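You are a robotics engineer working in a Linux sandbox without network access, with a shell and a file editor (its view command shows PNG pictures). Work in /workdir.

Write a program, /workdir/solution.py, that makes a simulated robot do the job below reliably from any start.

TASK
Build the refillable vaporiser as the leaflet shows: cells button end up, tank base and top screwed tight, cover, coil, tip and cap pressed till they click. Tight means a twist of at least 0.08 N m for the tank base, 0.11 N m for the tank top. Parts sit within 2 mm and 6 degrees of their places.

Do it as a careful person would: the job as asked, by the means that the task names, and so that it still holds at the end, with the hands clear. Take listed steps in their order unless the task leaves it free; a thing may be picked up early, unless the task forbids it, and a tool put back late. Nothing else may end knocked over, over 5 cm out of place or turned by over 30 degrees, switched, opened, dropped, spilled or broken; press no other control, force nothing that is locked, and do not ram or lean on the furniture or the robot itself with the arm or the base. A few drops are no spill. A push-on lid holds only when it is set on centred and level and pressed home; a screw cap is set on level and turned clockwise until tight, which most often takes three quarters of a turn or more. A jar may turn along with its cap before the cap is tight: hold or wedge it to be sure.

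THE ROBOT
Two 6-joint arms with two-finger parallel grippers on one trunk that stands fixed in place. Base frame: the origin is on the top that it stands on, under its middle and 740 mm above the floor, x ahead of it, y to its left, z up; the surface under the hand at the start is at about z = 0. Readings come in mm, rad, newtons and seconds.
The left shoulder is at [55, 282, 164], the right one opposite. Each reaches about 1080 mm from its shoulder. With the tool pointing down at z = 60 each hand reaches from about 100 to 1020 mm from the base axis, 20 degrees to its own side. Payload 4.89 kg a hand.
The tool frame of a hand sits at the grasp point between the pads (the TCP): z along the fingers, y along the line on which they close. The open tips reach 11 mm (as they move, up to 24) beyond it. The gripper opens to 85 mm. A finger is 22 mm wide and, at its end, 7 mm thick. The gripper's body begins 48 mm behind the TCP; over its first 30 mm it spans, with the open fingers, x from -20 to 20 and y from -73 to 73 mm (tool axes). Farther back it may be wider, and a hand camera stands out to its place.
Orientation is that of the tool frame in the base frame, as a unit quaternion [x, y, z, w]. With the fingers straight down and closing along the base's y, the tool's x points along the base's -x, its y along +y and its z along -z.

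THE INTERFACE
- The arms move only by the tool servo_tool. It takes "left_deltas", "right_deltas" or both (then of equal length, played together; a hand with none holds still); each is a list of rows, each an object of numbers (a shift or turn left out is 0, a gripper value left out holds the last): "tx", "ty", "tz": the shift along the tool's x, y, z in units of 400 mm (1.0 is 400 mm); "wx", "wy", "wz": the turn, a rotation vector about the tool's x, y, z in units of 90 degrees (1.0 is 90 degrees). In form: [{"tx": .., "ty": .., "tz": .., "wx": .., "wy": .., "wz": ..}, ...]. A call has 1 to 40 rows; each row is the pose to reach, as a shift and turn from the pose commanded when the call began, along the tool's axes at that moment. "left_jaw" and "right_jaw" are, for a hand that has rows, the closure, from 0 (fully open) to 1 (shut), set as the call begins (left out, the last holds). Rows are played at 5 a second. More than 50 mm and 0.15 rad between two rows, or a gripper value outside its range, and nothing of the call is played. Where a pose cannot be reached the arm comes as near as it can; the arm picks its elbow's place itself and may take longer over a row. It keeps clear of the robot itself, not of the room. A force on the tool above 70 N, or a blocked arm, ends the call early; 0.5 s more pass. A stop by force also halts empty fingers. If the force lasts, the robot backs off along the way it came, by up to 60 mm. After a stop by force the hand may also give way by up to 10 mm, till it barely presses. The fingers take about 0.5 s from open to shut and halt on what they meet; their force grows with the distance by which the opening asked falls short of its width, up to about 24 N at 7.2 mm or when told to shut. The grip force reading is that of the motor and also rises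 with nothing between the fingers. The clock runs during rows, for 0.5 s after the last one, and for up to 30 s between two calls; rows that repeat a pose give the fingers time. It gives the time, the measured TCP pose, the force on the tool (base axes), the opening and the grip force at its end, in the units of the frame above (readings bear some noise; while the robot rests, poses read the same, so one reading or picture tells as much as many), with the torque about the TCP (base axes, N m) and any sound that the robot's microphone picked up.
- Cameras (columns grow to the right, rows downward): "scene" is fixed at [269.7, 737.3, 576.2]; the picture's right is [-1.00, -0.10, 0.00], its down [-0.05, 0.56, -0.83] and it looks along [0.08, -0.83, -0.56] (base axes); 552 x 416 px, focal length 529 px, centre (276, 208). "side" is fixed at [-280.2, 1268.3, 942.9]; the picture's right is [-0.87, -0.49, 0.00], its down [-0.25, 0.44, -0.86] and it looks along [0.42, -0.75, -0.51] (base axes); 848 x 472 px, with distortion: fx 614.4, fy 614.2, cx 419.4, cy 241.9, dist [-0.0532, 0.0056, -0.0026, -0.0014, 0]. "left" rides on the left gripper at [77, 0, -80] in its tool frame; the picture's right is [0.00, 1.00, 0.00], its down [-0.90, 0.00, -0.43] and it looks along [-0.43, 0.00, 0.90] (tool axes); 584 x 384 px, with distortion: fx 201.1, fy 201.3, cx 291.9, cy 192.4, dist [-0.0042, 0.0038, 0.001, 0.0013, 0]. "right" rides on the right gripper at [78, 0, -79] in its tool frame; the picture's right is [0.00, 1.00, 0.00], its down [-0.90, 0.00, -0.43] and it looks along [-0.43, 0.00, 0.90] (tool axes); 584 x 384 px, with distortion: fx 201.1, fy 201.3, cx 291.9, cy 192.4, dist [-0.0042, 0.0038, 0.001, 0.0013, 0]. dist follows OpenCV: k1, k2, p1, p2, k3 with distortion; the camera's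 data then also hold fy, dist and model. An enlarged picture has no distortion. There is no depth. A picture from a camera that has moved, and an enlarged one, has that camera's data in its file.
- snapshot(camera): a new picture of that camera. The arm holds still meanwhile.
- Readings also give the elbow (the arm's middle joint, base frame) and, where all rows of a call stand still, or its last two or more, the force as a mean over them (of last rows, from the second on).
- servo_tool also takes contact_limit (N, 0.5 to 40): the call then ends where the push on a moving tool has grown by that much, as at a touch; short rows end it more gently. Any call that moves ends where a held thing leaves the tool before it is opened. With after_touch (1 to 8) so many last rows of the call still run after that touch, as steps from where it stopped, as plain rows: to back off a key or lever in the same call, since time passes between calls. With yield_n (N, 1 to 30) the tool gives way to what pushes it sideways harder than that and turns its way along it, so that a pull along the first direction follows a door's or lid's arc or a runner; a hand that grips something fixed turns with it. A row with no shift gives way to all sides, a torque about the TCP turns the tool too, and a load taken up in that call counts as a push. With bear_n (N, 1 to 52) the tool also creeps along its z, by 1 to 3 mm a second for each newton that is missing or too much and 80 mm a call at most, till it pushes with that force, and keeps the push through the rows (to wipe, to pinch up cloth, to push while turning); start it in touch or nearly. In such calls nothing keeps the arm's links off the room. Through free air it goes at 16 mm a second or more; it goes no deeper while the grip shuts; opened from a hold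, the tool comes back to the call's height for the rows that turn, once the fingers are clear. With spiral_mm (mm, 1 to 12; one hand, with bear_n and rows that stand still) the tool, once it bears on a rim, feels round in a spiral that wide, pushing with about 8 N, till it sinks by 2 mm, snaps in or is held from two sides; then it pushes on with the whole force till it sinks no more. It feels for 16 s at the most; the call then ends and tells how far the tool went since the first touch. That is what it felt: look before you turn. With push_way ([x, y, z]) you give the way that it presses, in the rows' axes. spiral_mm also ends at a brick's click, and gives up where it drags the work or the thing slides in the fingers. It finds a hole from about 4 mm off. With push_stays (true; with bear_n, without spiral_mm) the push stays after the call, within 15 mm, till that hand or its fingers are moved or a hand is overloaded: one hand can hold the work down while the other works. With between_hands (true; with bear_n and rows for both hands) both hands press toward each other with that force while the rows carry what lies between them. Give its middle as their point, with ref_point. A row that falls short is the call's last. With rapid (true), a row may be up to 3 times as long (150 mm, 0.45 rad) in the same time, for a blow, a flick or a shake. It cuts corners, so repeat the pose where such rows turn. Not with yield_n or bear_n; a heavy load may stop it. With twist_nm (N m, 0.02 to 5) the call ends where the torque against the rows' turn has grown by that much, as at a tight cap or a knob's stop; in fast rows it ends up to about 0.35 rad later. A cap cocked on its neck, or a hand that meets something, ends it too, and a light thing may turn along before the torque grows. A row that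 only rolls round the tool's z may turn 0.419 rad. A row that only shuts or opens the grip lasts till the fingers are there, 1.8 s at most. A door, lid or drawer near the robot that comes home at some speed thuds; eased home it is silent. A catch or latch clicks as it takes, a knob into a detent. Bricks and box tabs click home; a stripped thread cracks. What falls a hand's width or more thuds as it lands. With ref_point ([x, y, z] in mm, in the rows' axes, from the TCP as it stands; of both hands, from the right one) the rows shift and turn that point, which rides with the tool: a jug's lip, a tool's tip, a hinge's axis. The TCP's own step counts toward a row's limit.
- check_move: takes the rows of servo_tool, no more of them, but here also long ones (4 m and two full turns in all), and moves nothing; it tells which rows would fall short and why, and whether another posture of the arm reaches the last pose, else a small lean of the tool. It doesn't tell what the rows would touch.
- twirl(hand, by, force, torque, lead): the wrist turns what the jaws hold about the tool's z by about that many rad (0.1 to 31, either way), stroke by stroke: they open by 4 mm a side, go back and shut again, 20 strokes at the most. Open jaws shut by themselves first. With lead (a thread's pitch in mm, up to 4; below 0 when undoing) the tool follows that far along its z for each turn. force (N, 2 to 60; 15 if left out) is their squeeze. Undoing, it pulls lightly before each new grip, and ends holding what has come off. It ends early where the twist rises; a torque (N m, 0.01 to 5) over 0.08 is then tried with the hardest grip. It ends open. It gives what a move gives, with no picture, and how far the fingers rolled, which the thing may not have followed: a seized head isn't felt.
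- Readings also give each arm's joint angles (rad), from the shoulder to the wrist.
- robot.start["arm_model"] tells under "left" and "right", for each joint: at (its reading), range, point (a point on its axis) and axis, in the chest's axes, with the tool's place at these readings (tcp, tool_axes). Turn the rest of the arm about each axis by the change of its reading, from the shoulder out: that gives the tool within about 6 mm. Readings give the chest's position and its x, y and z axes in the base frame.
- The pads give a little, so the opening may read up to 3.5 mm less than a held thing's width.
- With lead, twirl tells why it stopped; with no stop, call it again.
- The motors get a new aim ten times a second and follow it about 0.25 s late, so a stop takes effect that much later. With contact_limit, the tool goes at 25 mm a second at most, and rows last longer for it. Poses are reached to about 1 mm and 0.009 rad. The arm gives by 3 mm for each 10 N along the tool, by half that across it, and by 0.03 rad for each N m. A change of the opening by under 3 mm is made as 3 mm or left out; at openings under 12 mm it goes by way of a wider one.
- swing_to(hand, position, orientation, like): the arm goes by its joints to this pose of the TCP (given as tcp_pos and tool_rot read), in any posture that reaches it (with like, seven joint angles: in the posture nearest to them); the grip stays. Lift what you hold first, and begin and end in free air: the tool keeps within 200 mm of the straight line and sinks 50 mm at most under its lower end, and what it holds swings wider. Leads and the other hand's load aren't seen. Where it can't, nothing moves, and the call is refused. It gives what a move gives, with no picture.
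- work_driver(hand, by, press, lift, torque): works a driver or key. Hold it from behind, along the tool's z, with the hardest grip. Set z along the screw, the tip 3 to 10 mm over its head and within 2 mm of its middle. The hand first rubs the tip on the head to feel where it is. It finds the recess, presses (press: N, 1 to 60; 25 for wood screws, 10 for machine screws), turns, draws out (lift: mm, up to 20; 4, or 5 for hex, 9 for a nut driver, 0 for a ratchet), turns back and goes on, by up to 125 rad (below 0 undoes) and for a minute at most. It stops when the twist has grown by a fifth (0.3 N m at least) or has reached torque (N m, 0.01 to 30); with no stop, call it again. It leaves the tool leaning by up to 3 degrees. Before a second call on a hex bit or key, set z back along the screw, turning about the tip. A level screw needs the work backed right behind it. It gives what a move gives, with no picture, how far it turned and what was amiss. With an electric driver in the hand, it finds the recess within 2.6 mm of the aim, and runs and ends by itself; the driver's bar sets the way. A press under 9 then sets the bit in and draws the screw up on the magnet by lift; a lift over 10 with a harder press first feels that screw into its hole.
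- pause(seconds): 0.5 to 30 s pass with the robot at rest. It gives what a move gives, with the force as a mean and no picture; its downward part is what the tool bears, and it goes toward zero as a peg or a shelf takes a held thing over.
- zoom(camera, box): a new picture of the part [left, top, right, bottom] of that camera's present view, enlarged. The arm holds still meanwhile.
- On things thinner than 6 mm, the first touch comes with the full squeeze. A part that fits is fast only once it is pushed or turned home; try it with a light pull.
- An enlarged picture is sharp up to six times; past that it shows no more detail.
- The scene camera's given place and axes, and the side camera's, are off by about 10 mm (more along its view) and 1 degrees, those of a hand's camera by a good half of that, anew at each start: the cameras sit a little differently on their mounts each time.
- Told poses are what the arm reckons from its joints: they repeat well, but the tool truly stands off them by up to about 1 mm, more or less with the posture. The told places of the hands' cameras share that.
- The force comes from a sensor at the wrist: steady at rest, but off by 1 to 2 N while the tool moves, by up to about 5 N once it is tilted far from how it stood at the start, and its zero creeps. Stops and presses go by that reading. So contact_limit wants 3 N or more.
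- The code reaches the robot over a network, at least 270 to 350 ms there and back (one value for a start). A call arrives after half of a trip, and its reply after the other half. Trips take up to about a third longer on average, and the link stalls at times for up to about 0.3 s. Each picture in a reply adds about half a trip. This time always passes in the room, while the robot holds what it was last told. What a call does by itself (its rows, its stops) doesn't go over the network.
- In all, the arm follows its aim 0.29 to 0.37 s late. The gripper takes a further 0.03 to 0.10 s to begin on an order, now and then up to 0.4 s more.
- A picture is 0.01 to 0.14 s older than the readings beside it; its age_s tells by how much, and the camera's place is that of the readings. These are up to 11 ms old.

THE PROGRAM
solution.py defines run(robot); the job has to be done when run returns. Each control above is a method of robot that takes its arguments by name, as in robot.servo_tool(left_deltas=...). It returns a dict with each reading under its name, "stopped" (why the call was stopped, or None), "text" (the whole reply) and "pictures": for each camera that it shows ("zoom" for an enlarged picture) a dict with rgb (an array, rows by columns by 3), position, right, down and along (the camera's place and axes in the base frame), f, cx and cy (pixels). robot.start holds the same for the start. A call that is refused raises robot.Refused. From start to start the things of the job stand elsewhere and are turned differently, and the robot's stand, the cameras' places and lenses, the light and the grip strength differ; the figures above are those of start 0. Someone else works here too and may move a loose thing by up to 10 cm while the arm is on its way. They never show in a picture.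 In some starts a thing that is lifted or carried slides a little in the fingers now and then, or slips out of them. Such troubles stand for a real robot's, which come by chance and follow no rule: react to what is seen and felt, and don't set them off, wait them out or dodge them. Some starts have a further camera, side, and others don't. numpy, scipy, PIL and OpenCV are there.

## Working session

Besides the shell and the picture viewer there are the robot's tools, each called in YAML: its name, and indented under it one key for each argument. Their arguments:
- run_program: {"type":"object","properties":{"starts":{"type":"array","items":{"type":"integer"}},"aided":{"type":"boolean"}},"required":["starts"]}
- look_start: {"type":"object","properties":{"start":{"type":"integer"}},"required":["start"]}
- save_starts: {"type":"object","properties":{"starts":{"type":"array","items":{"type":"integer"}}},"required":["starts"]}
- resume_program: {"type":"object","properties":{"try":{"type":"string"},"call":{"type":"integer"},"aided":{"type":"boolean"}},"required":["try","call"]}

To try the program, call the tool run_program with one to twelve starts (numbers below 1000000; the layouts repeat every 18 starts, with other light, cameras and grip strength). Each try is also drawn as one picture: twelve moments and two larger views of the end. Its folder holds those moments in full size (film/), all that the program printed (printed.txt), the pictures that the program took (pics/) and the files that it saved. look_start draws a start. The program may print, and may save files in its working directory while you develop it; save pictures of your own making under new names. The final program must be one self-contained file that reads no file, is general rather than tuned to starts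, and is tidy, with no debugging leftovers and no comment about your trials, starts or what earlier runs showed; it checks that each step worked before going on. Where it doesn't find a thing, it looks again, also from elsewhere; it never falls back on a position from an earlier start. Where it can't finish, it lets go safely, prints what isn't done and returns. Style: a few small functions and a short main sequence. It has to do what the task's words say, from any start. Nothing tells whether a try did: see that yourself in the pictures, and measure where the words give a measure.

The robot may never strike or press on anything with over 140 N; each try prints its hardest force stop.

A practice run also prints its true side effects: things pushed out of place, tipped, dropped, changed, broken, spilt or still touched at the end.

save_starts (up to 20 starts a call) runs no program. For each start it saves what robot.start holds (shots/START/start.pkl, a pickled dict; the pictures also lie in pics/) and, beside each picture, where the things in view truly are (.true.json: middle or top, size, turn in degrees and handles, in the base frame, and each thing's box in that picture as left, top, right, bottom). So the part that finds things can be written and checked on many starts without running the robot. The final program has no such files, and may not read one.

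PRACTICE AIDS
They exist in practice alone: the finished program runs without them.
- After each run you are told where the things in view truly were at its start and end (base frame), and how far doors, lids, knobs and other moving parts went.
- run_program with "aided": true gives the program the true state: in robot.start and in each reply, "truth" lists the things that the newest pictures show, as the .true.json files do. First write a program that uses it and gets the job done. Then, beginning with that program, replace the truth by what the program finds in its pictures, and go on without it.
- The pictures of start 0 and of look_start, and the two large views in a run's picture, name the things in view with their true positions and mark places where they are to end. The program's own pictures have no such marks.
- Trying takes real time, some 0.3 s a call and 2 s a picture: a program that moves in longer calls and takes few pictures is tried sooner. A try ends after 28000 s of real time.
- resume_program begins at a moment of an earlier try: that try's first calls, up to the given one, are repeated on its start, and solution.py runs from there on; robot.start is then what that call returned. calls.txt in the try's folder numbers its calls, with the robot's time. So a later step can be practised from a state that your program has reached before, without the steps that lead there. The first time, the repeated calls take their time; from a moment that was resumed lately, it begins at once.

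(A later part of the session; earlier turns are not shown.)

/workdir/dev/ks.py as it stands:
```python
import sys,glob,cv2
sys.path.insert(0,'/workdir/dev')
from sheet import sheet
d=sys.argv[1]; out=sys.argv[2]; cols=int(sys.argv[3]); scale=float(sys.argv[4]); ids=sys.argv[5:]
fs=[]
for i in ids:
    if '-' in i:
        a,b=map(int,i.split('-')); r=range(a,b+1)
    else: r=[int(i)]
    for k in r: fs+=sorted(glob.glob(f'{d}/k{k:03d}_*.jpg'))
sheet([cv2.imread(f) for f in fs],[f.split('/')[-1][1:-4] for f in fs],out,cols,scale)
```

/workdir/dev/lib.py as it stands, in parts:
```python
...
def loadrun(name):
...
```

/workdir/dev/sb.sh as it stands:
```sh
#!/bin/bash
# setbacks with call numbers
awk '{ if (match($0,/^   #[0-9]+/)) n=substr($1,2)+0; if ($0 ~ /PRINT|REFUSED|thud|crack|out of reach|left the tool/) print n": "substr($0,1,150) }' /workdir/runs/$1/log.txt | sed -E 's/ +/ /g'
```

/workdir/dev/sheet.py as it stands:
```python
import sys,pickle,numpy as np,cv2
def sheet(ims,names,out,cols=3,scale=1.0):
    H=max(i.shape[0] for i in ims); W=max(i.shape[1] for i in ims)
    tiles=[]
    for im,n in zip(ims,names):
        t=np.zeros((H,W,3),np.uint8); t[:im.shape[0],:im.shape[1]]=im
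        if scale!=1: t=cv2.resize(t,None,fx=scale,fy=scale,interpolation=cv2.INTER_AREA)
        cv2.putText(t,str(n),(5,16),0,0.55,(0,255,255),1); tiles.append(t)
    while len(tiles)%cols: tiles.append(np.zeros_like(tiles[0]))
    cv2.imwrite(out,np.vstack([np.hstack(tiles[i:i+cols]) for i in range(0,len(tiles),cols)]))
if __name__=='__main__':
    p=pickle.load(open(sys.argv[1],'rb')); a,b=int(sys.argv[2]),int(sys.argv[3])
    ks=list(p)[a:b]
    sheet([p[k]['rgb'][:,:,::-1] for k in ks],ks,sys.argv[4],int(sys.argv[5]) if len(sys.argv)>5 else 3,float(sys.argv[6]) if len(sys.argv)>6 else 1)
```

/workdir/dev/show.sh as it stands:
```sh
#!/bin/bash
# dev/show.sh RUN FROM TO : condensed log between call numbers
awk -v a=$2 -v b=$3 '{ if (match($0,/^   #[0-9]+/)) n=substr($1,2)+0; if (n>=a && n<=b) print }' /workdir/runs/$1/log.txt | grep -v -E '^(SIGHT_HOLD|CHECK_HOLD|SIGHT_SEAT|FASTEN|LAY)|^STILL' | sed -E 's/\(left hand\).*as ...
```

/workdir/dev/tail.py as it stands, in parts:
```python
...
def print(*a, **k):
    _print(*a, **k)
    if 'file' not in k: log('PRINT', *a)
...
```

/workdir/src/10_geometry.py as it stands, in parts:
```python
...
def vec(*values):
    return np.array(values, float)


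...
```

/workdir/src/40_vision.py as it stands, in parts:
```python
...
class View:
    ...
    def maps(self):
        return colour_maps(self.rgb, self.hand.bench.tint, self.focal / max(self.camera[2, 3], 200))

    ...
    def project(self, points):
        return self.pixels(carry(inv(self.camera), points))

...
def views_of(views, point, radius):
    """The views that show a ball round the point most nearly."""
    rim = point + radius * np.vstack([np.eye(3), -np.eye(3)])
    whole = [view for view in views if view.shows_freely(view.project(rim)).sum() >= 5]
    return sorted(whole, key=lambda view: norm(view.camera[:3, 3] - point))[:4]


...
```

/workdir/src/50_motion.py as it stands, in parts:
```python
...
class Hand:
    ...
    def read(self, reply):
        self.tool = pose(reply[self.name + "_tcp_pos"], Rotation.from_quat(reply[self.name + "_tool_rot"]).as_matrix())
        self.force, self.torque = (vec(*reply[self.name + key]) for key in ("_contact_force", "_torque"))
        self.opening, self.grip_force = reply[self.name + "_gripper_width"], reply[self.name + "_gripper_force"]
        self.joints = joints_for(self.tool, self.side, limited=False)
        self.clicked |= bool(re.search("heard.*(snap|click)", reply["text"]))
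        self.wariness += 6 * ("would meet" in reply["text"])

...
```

```bash
cd /workdir && dev/show.sh 026_start9 638 661 | grep -v "jaw=85\|identify"; grep -h -A3 "jaw=27.3" runs/02[56]_start*/log.txt | grep -A1 "jaw=27.3" | grep "#" | sed -E 's/ +/ /g' | cut -c1-100 | head -50; python3 dev/ks.py runs/026_start9 /tmp/v.png 3 1 128 134 142
```

```text
 #638 t1360 l2 jaw=0 p 33.3 -180.8 155 F 0.3 0.2 -0.2 w 0.0 32.2 
 #639 t1361 l2 p 33.4 -180.7 152.9 F 0.5 0.3 0.3 w 0.0 32.1 
 #640 t1364 l8 contact=4 p 33.4 -180.6 143.8 F 0.3 0.6 1.4 w 0.0 32.1 stopped in row 7 changed by as much as was asked
 #641 t1366 l8 bear=12 p 33.6 -181.1 143.6 F 0.1 3 12.2 w 0.0 29.9 
 #642 t1369 l8 bear=20 p 33.8 -181.4 143.4 F -0.2 5.7 21.5 w 0.0 29.8 
 #643 t1371 l8 bear=30 p 34 -181.4 142.5 F -0.2 7.9 30.5 w 0.0 29.7 heard: snap
 #644 t1373 l2 p 33.7 -180.9 142.6 F 0.8 2.5 7.4 w 0.0 29.8 
 #645 t1375 l4 p 33.6 -180.8 175.2 F 0.3 0.5 -0.4 w 0.0 32.8 
 #646 t1377 l5 jaw=45 p 28.1 -261.7 249.9 F 0.8 0 -0.3 w 45.2 0.1 
 search sight_seat body 0.70 off [ 0. -0.7 0. ] n 647
 fit k[122] sight_seat body borne 0.68 moved [ 0.03 -0.02 0. ] 0.2deg -> [ 24.8 -206.1 0. ] yaw 70.7 (vs truth@647 [-0.2 -0.1 0. ] tilt 0 yaw 71.0)
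 fit k[123] sight_seat body borne 0.89 moved [-0. 0.08 0. ] 0.0deg -> [ 24.8 -206. 0. ] yaw 70.7 (vs truth@647 [-0.2 -0. 0. ] tilt 0 yaw 71.0)
 grasp building=False pitch 35>35 w 28.8 at [ 232.1 -134.7 38.9] yaw 68
INSPECT seal ring
 #648 t1386 l27 jaw=45 p 263.2 -55.2 149 F 0.5 0.2 0.4 w 45.2 0.0 
 #650 t1389 l9 jaw=45 p 223.9 -150.6 122 F 0.3 0.3 0.6 w 45.2 0.1 
 measure k[124, 125] seal ring 0:0.54 0:0.28 [ 234.3 -130.6 14. ] yaw 0.0 (vs truth@651 [ 0.3 0.4 -0.2] tilt 0 yaw -90.0)
 grasp building=False pitch 35>35 w 28.8 at [ 232.3 -135.4 38.9] yaw 68
TAKE
 #652 t1393 l6 jaw=40.8 p 232.6 -135 59.1 F -0.6 0 0.1 Tz -0.05 w 41.2 0.1 
 search still_there seal ring 0.42 off [-0. 0.1 0.1] n 653
 #654 t1395 l5 contact=5 p 232.8 -135.5 38.7 F -0.5 -0.1 0.1 w 41.2 0.1 
 search still_there seal ring 0.37 off [ 0.1 -0.2 -0.2] n 655
 fit k[126] sight_hold seal ring borne 0.32 moved [ 0.05 -0.1 0.16] 0.1deg -> [ 234.4 -130.6 13.8] yaw -0.0 z[0.0, 0.001, 1.0] (vs truth@656 [ 0.4 0.4 -0.4] tilt 0 yaw -9
 fit k[127] sight_hold seal ring borne 0.32 moved [ 0.19 -0.08 0.06] 0.8deg -> [ 234.5 -130.4 13.7] yaw -0.0 z[-0.009, -0.021, 1.0] (vs truth@656 [ 0.5 0.6 -0.5] tilt 0 y
 #657 t1398 l2 jaw=27.3 p 232.7 -135.6 38.8 F -1.2 -0.4 0.5 w 28.4 3.5 
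 #658 t1400 l4 p 232.5 -135.1 58.6 F -0.6 -0.2 -0.3 w 28.4 4.0 
PUT_DOWN
 #659 t1410 l40 p 226.5 31.1 236.8 F 0.3 0.1 0.9 w 28.4 3.2 
 #660 t1412 l7 p 203.9 43.6 54.4 F 0.6 0 0.4 w 28.4 3.3 
 fit k[128] sight_hold seal ring borne 0.24 moved [ 0.26 -0.04 -0.19] 2.2deg -> [200.5 40.4 29.5] yaw 157.5 z[-0.032, -0.027, 0.999] (vs truth@661 [0.4 0.3 0.3] tilt 3 ya
 fit k[129] sight_hold seal ring borne 0.32 moved [-0.19 -0.01 -0.38] 0.6deg -> [199.5 39.3 27.4] yaw 157.4 z[0.068, 0.072, 0.995] (vs truth@661 [-0.4 -0.6 -1.8] tilt 3 y
 slide 3.7
 #332 t644 l2 jaw=27.3 p 333.2 -131.1 37.3 F -1.6 -0.1 1 Tz 0.0 w 28.8 2.7 
 #333 t645 l4 p 334.8 -131 58 F -0.7 -0.4 -0.2 Tz -0.01 w 28.8 3.1 
 #377 t745 l2 jaw=27.3 p 333.3 -130.7 38.4 F 0.9 -1.2 0 Tz 0.0 w 28.4 2.4 stopped in row 2 the held 
 #378 t747 l3 p 333.6 -131.6 57.7 F 0.9 -0.5 0.3 Tz -0.03 w 28.4 5.2 
 #589 t1192 l2 jaw=27.3 p 334.6 -230.9 38.4 F 0.7 0.5 -0.2 Tz 0.01 w 28.5 4.6 
 #590 t1193 l3 p 334.7 -231.2 57.8 F 0.7 0.7 -0.1 Tz -0.02 w 28.5 4.8 
 #307 t613 l2 jaw=27.3 p 283.3 -179.9 37.3 F 0.3 0.1 0.6 Tz -0.01 w 28.9 2.8 
 #308 t615 l4 p 282.6 -179.7 57.8 F -0.1 0.4 -0.5 Tz -0.02 w 28.9 3.3 
 #327 t641 l2 jaw=27.3 p 234.4 -231.7 38.3 F 0.4 -0.1 0.4 Tz -0.01 w 28.4 2.9 hardest press of base,
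 #328 t642 l3 p 234.5 -232 57.9 F -0.2 0.6 -0.4 Tz -0.02 w 28.4 3.0 hardest press of base, trunk or 
 #317 t612 l2 jaw=27.3 p 283.9 -230.5 38.4 F -0.3 -0.3 1.9 Tz 0.02 w 28.5 3.1 
 #318 t614 l3 p 283.6 -230.6 58.1 F 0 -0.1 -0.1 Tz 0.01 w 28.5 3.9 
 #657 t1398 l2 jaw=27.3 p 232.7 -135.6 38.8 F -1.2 -0.4 0.5 Tz -0.03 w 28.4 3.5 
 #658 t1400 l4 p 232.5 -135.1 58.6 F -0.6 -0.2 -0.3 Tz -0.04 w 28.4 4.0 
 #677 t1442 l2 jaw=27.3 p 200.4 40.2 23.8 F 0.3 -0.3 1.3 Tz 0.03 w 27.6 0.8 
 #678 t1444 l2 jaw=40.8 p 200.4 40.2 23.7 F 0 0.4 0.7 Tz 0.04 w 40.4 0.0 
 #730 t1544 l2 jaw=27.3 p 200.5 39.8 24.2 F 0 0 0.5 Tz 0.02 w 27.6 1.1 
 #731 t1546 l3 p 199.7 40.3 43.9 F -0.1 -0.2 -0.2 Tz -0.01 w 27.2 0.0 
 #784 t1646 l2 jaw=27.3 p 200.2 40.7 24.1 F 0.6 -0.4 1.4 Tz 0.0 w 27.6 0.8 
 #785 t1648 l2 jaw=40.8 p 200.2 40.7 24 F 0.2 -0.3 0.9 Tz 0.01 w 40.4 0.0 
 #837 t1741 l2 jaw=27.3 p 200.5 41 24 F 0.2 -0.4 1.2 Tz 0.0 w 28.0 1.3 
 #838 t1743 l3 p 199.9 41.3 43.8 F -0.2 -0.4 0.3 Tz -0.03 w 27.2 0.0 
 #891 t1837 l2 jaw=27.3 p 199.9 40.9 24.4 F -0.1 -0.5 1 Tz 0.0 w 27.6 0.9 
 #892 t1838 l3 p 199.5 41.4 43.4 F 0.2 -0.3 0.5 Tz -0.01 w 27.2 0.0 
 #946 t1936 l2 jaw=27.3 p 199.7 40.6 24.1 F 0 -0.3 1.3 Tz -0.01 w 27.6 0.6 
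 #947 t1938 l2 jaw=40.8 p 199.7 40.6 24 F 0 -0.4 0.9 Tz 0.0 w 40.4 0.0 
 #999 t2030 l2 jaw=27.3 p 199.8 41.4 24.4 F 0.4 -0.5 1.2 Tz -0.03 w 27.6 1.1 
 #1000 t2032 l3 p 199.7 41.6 43.4 F 0.3 -0.4 0.7 Tz -0.06 w 27.2 0.1 
 #1054 t2132 l2 jaw=27.3 p 199.8 40.4 23.9 F -0.2 -0.1 1.3 Tz -0.02 w 27.6 1.3 
 #1055 t2134 l3 p 199.4 41 44.3 F 0.1 -0.3 0.6 Tz -0.05 w 27.2 0.0 
 #1109 t2236 l2 jaw=27.3 p 200.5 42.3 24.5 F 0.3 -0.4 0.7 Tz -0.03 w 27.6 1.3 
 #1110 t2237 l3 p 200.3 42.4 43.6 F 0.2 -0.4 0.5 Tz -0.04 w 27.2 0.1 
 #1163 t2335 l2 jaw=27.3 p 200.7 41.5 24.3 F -0.4 -0.7 1.5 Tz -0.01 w 27.6 1.5 
 #1164 t2336 l3 p 199.7 42.3 43.9 F 0 -0.5 0.2 Tz -0.04 w 26.8 0.0 
```

View /tmp/v.png

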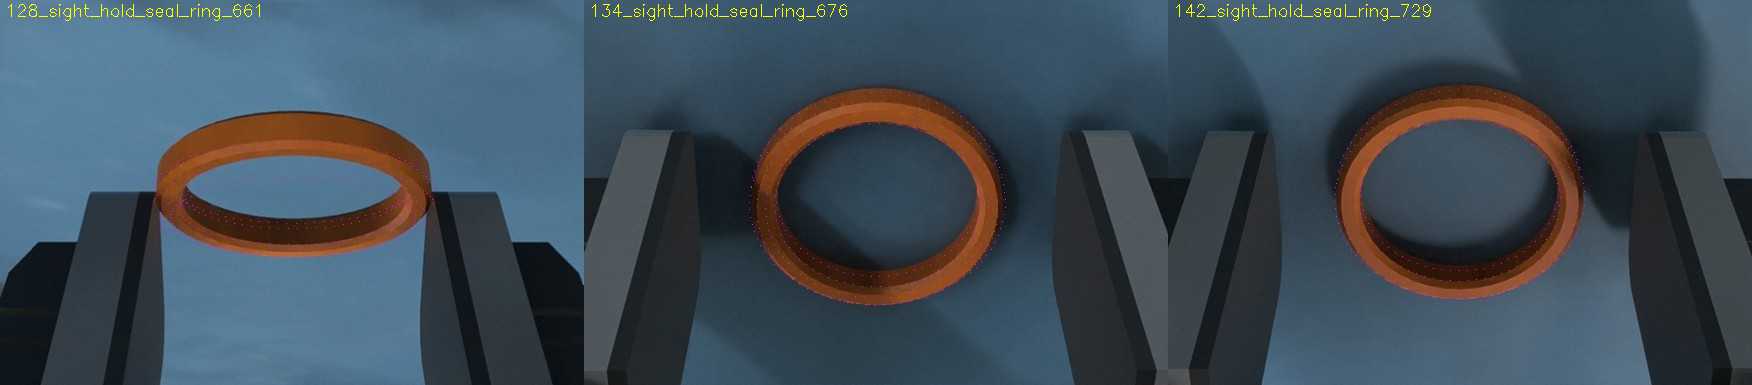

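```bash
cd /workdir && dev/sb.sh 026_start6 | head -30; python3 dev/ks.py runs/026_start6 /tmp/v.png 3 1 86 87 92 93 98 99; grep -h "slipped out" -B6 runs/02[1-6]_start*/log.txt | grep -v "seal\|fit\|search" | grep -B4 slipped | cut -c1-170 | head -60
```

```text
345: #345 t664 l22 p 359.2 -3.7 252.3 F -0.3 0 0 Tz 0.0 w 19.5 0.0 heard: thud | stopped in row 11 the held thing left the tool
345: PRINT Setback: the left arm fell short: stopped in row 11 (left hand): the held thing left the tool; the commanded pose is now the measured one
391: PRINT Setback: the tube is not where it was seen
438: PRINT Setback: the tube is not where it was seen
485: PRINT Setback: the tube is not where it was seen
532: PRINT Setback: the tube is not where it was seen
575: PRINT Setback: there is no way to take the tube
617: PRINT Setback: there is no way to take the tube
659: PRINT Setback: there is no way to take the tube
705: PRINT Setback: the tube is not where it was seen
747: PRINT Setback: there is no way to take the tube
789: PRINT Not done: tube, tank top, drip tip, dust cap
   #531 t1016 l4  p 200.4 38.4 51.9 F 0.4 -0.1 0.1 Tz 0.02 w 22.8 0.1 stopped in row 4 the held thing left the tool
LAY body cover cpu 129
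   #532 t1020 l15  p 20.6 -219.5 118 F -0.1 -0.2 0.8 Tz 0.04 w 22.8 0.0 
STILL_THERE body cpu 129
PRINT Setback: the cover has slipped out
--
SIGHT_HOLD second cell cpu 53
   #124 t252 l2 jaw=9 p 199.7 28 28.7 F 0.2 0.4 -0.7 Tz -0.02 w 18.0 27.6 
   #125 t254 l4  p 200.7 27.4 57.7 F 0.2 -0.4 -0.9 Tz -0.01 w 10.0 0.1 stopped in row 4 the held thing left the tool
PRINT Setback: the second cell has slipped out
```

View /tmp/v.png

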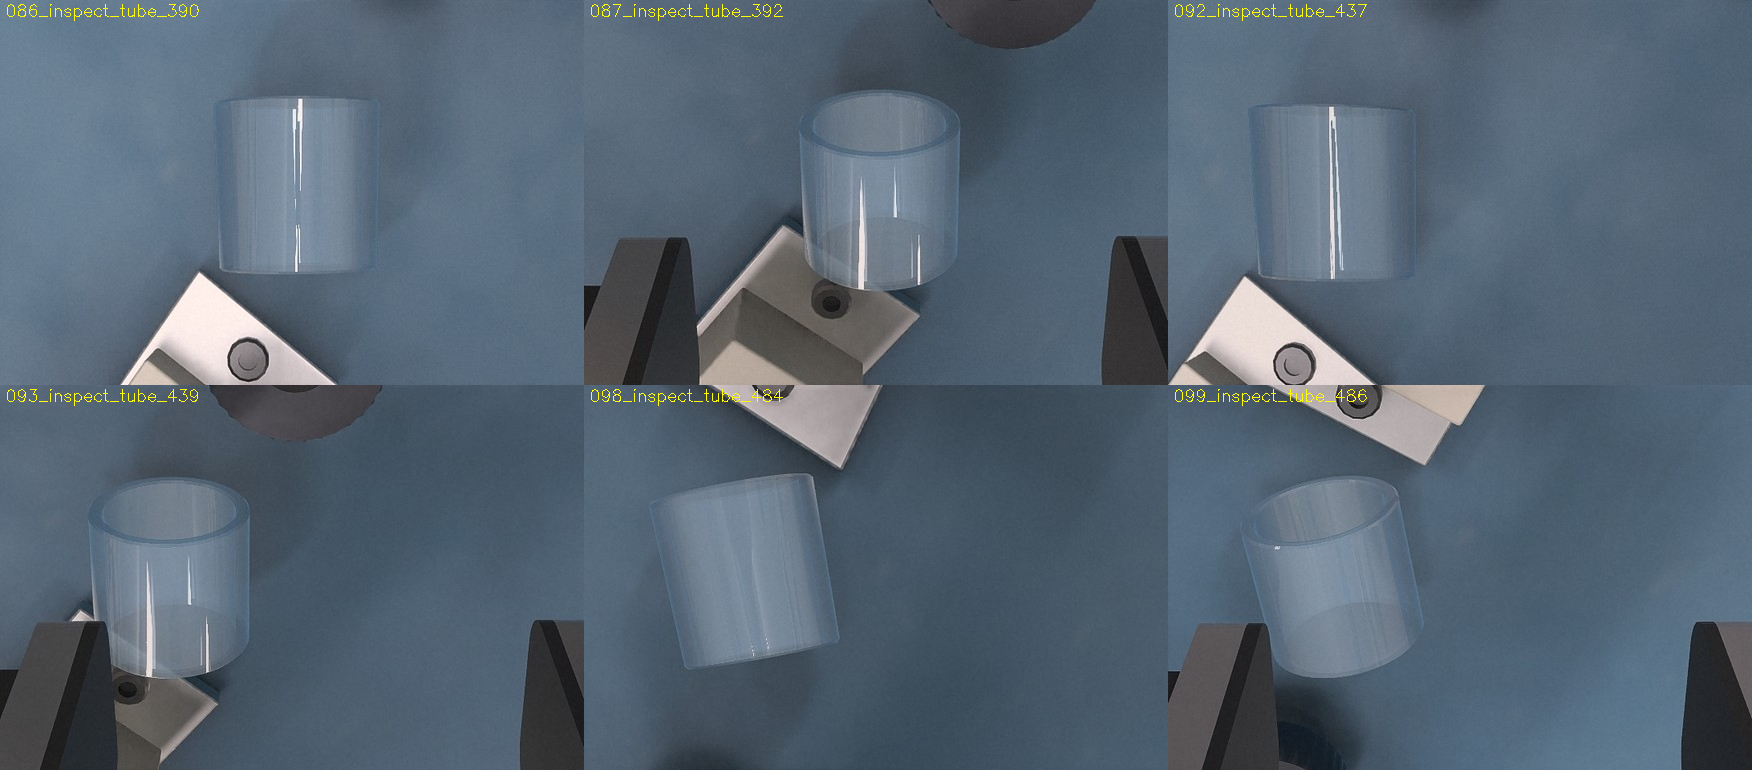

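```bash
cd /workdir && grep "identify tube\|measure.*tube" runs/026_start6/log.txt | cut -c1-200; cat > /tmp/v.py <<'EOF'
exec(open('/workdir/dev/lib.py').read())
b,L,V,F=loadrun('026_start6')
rows=[]
ns=[n for n in V.ns if 346<n<385]; P=vec(331,62,14)
sv=views_of([V[n] for n in ns],P,14)[:2]
first=[V[n] for n in V.ns if 320<n<345][:0]
for v in [V[390],V[392],V[484]]+sv:
    rows.append(np.hstack([v.rgb[:,:,::-1]]+[np.dstack([v.maps[c]]*3) for c in('glass','table')]))
    print(v.project(P))
cv2.imwrite('/tmp/v.png',cv2.resize(np.vstack(rows),None,fx=.75,fy=.75))
EOF
python3 /tmp/v.py
```

```text
  identify tube 0.27 [257.2 114.3   0. ] yaw 0.0 z[0.0, 0.0, 1.0] (vs truth@63 [ 0.2 -0.7  0. ] tilt 0 yaw -103.0)
  identify tube 0.28 [256.9 115.2   0. ] yaw 0.0 z[0.0, 0.0, 1.0] (vs truth@337 [-0.1  0.2  0. ] tilt 0 yaw -103.0)
  measure k[78, 79] tube 0:0.63 90:0.24 90:0.21 90:0.19 90:0.16 [257. 115.   0.] yaw 0.0 z[0.0, 0.0, 1.0] (vs truth@337 [-0.  0.  0.] tilt 0 yaw -103.0)
  identify tube 0.14 [331.6  63.7  14. ] yaw -51.4 z[0.624, -0.782, 0.0] (vs truth@381 [-0.3  1.6  0. ] tilt 90 yaw -141.0)
  identify tube 0.05 [344.1  53.7  14. ] yaw 47.9 z[0.671, 0.742, 0.0] (vs truth@392 [12.9 11.3  0. ] tilt 90 yaw -141.0)
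  measure k[86, 87] tube 90:0.13 90:0.19 None 
  identify tube 0.09 [312.9  30.3  14. ] yaw 40.0 z[0.766, 0.642, 0.0] (vs truth@428 [-17.1 -13.3   0. ] tilt 90 yaw -141.0)
  identify tube 0.04 [312.6  24.3  14. ] yaw 44.9 z[0.709, 0.706, 0.0] (vs truth@439 [-18.2 -18.5   0. ] tilt 90 yaw -141.0)
  measure k[92, 93] tube  None 
  identify tube 0.07 [370.8  69.7  14. ] yaw -150.3 z[-0.869, -0.495, 0.0] (vs truth@475 [19.5 11.2  0. ] tilt 90 yaw -141.0)
  identify tube 0.06 [344.7  74.   14. ] yaw -91.4 z[-0.024, -1.0, 0.0] (vs truth@486 [4.4 9.  0. ] tilt 90 yaw -141.0)
  measure k[98, 99] tube 90:0.16 90:0.16 None 
  identify tube 0.06 [368.3  27.2  14. ] yaw 138.6 z[-0.75, 0.662, 0.0] (vs truth@522 [ 18.6 -16.2   0. ] tilt 90 yaw -141.0)
  identify tube 0.05 [375.9  32.3  14. ] yaw 135.8 z[-0.717, 0.697, 0.0] (vs truth@533 [ 26.6 -10.6   0. ] tilt 90 yaw -141.0)
  measure k[104, 105] tube  None 
  identify tube 0.08 [221.8 444.5  14. ] yaw -178.3 z[-1.0, -0.03, 0.0] (vs truth@569 [-131.2  392.1    0. ] tilt 90 yaw -141.0)
  identify tube 0.09 [219.7 434.2  14. ] yaw 158.6 z[-0.931, 0.365, 0.0] (vs truth@611 [-132.4  387.     0. ] tilt 90 yaw -141.0)
  identify tube 0.10 [195.9 430.9  14. ] yaw 91.0 z[-0.018, 1.0, 0.0] (vs truth@653 [-144.4  391.9    0. ] tilt 90 yaw -141.0)
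  identify tube 0.08 [348.5  16.3  14. ] yaw 101.4 z[-0.198, 0.98, 0.0] (vs truth@695 [  5.9 -23.    0. ] tilt 90 yaw -141.0)
  identify tube 0.04 [318.1  16.8  14. ] yaw 42.4 z[0.739, 0.674, 0.0] (vs truth@706 [-12.3 -26.4   0. ] tilt 90 yaw -141.0)
  measure k[122, 123] tube  None 
  identify tube 0.06 [203.5 416.5  14. ] yaw 75.6 z[0.249, 0.968, 0.0] (vs truth@742 [-133.3  377.1    0. ] tilt 90 yaw -141.0)
  identify tube 0.07 [201.2 413.4  14. ] yaw 67.3 z[0.386, 0.923, 0.0] (vs truth@783 [-133.7  373.4    0. ] tilt 90 yaw -141.0)
[301.65 268.16]
[300.66 249.75]
[140.71 106.87]
[449.92   4.52]
[63.72 84.7 ]
```

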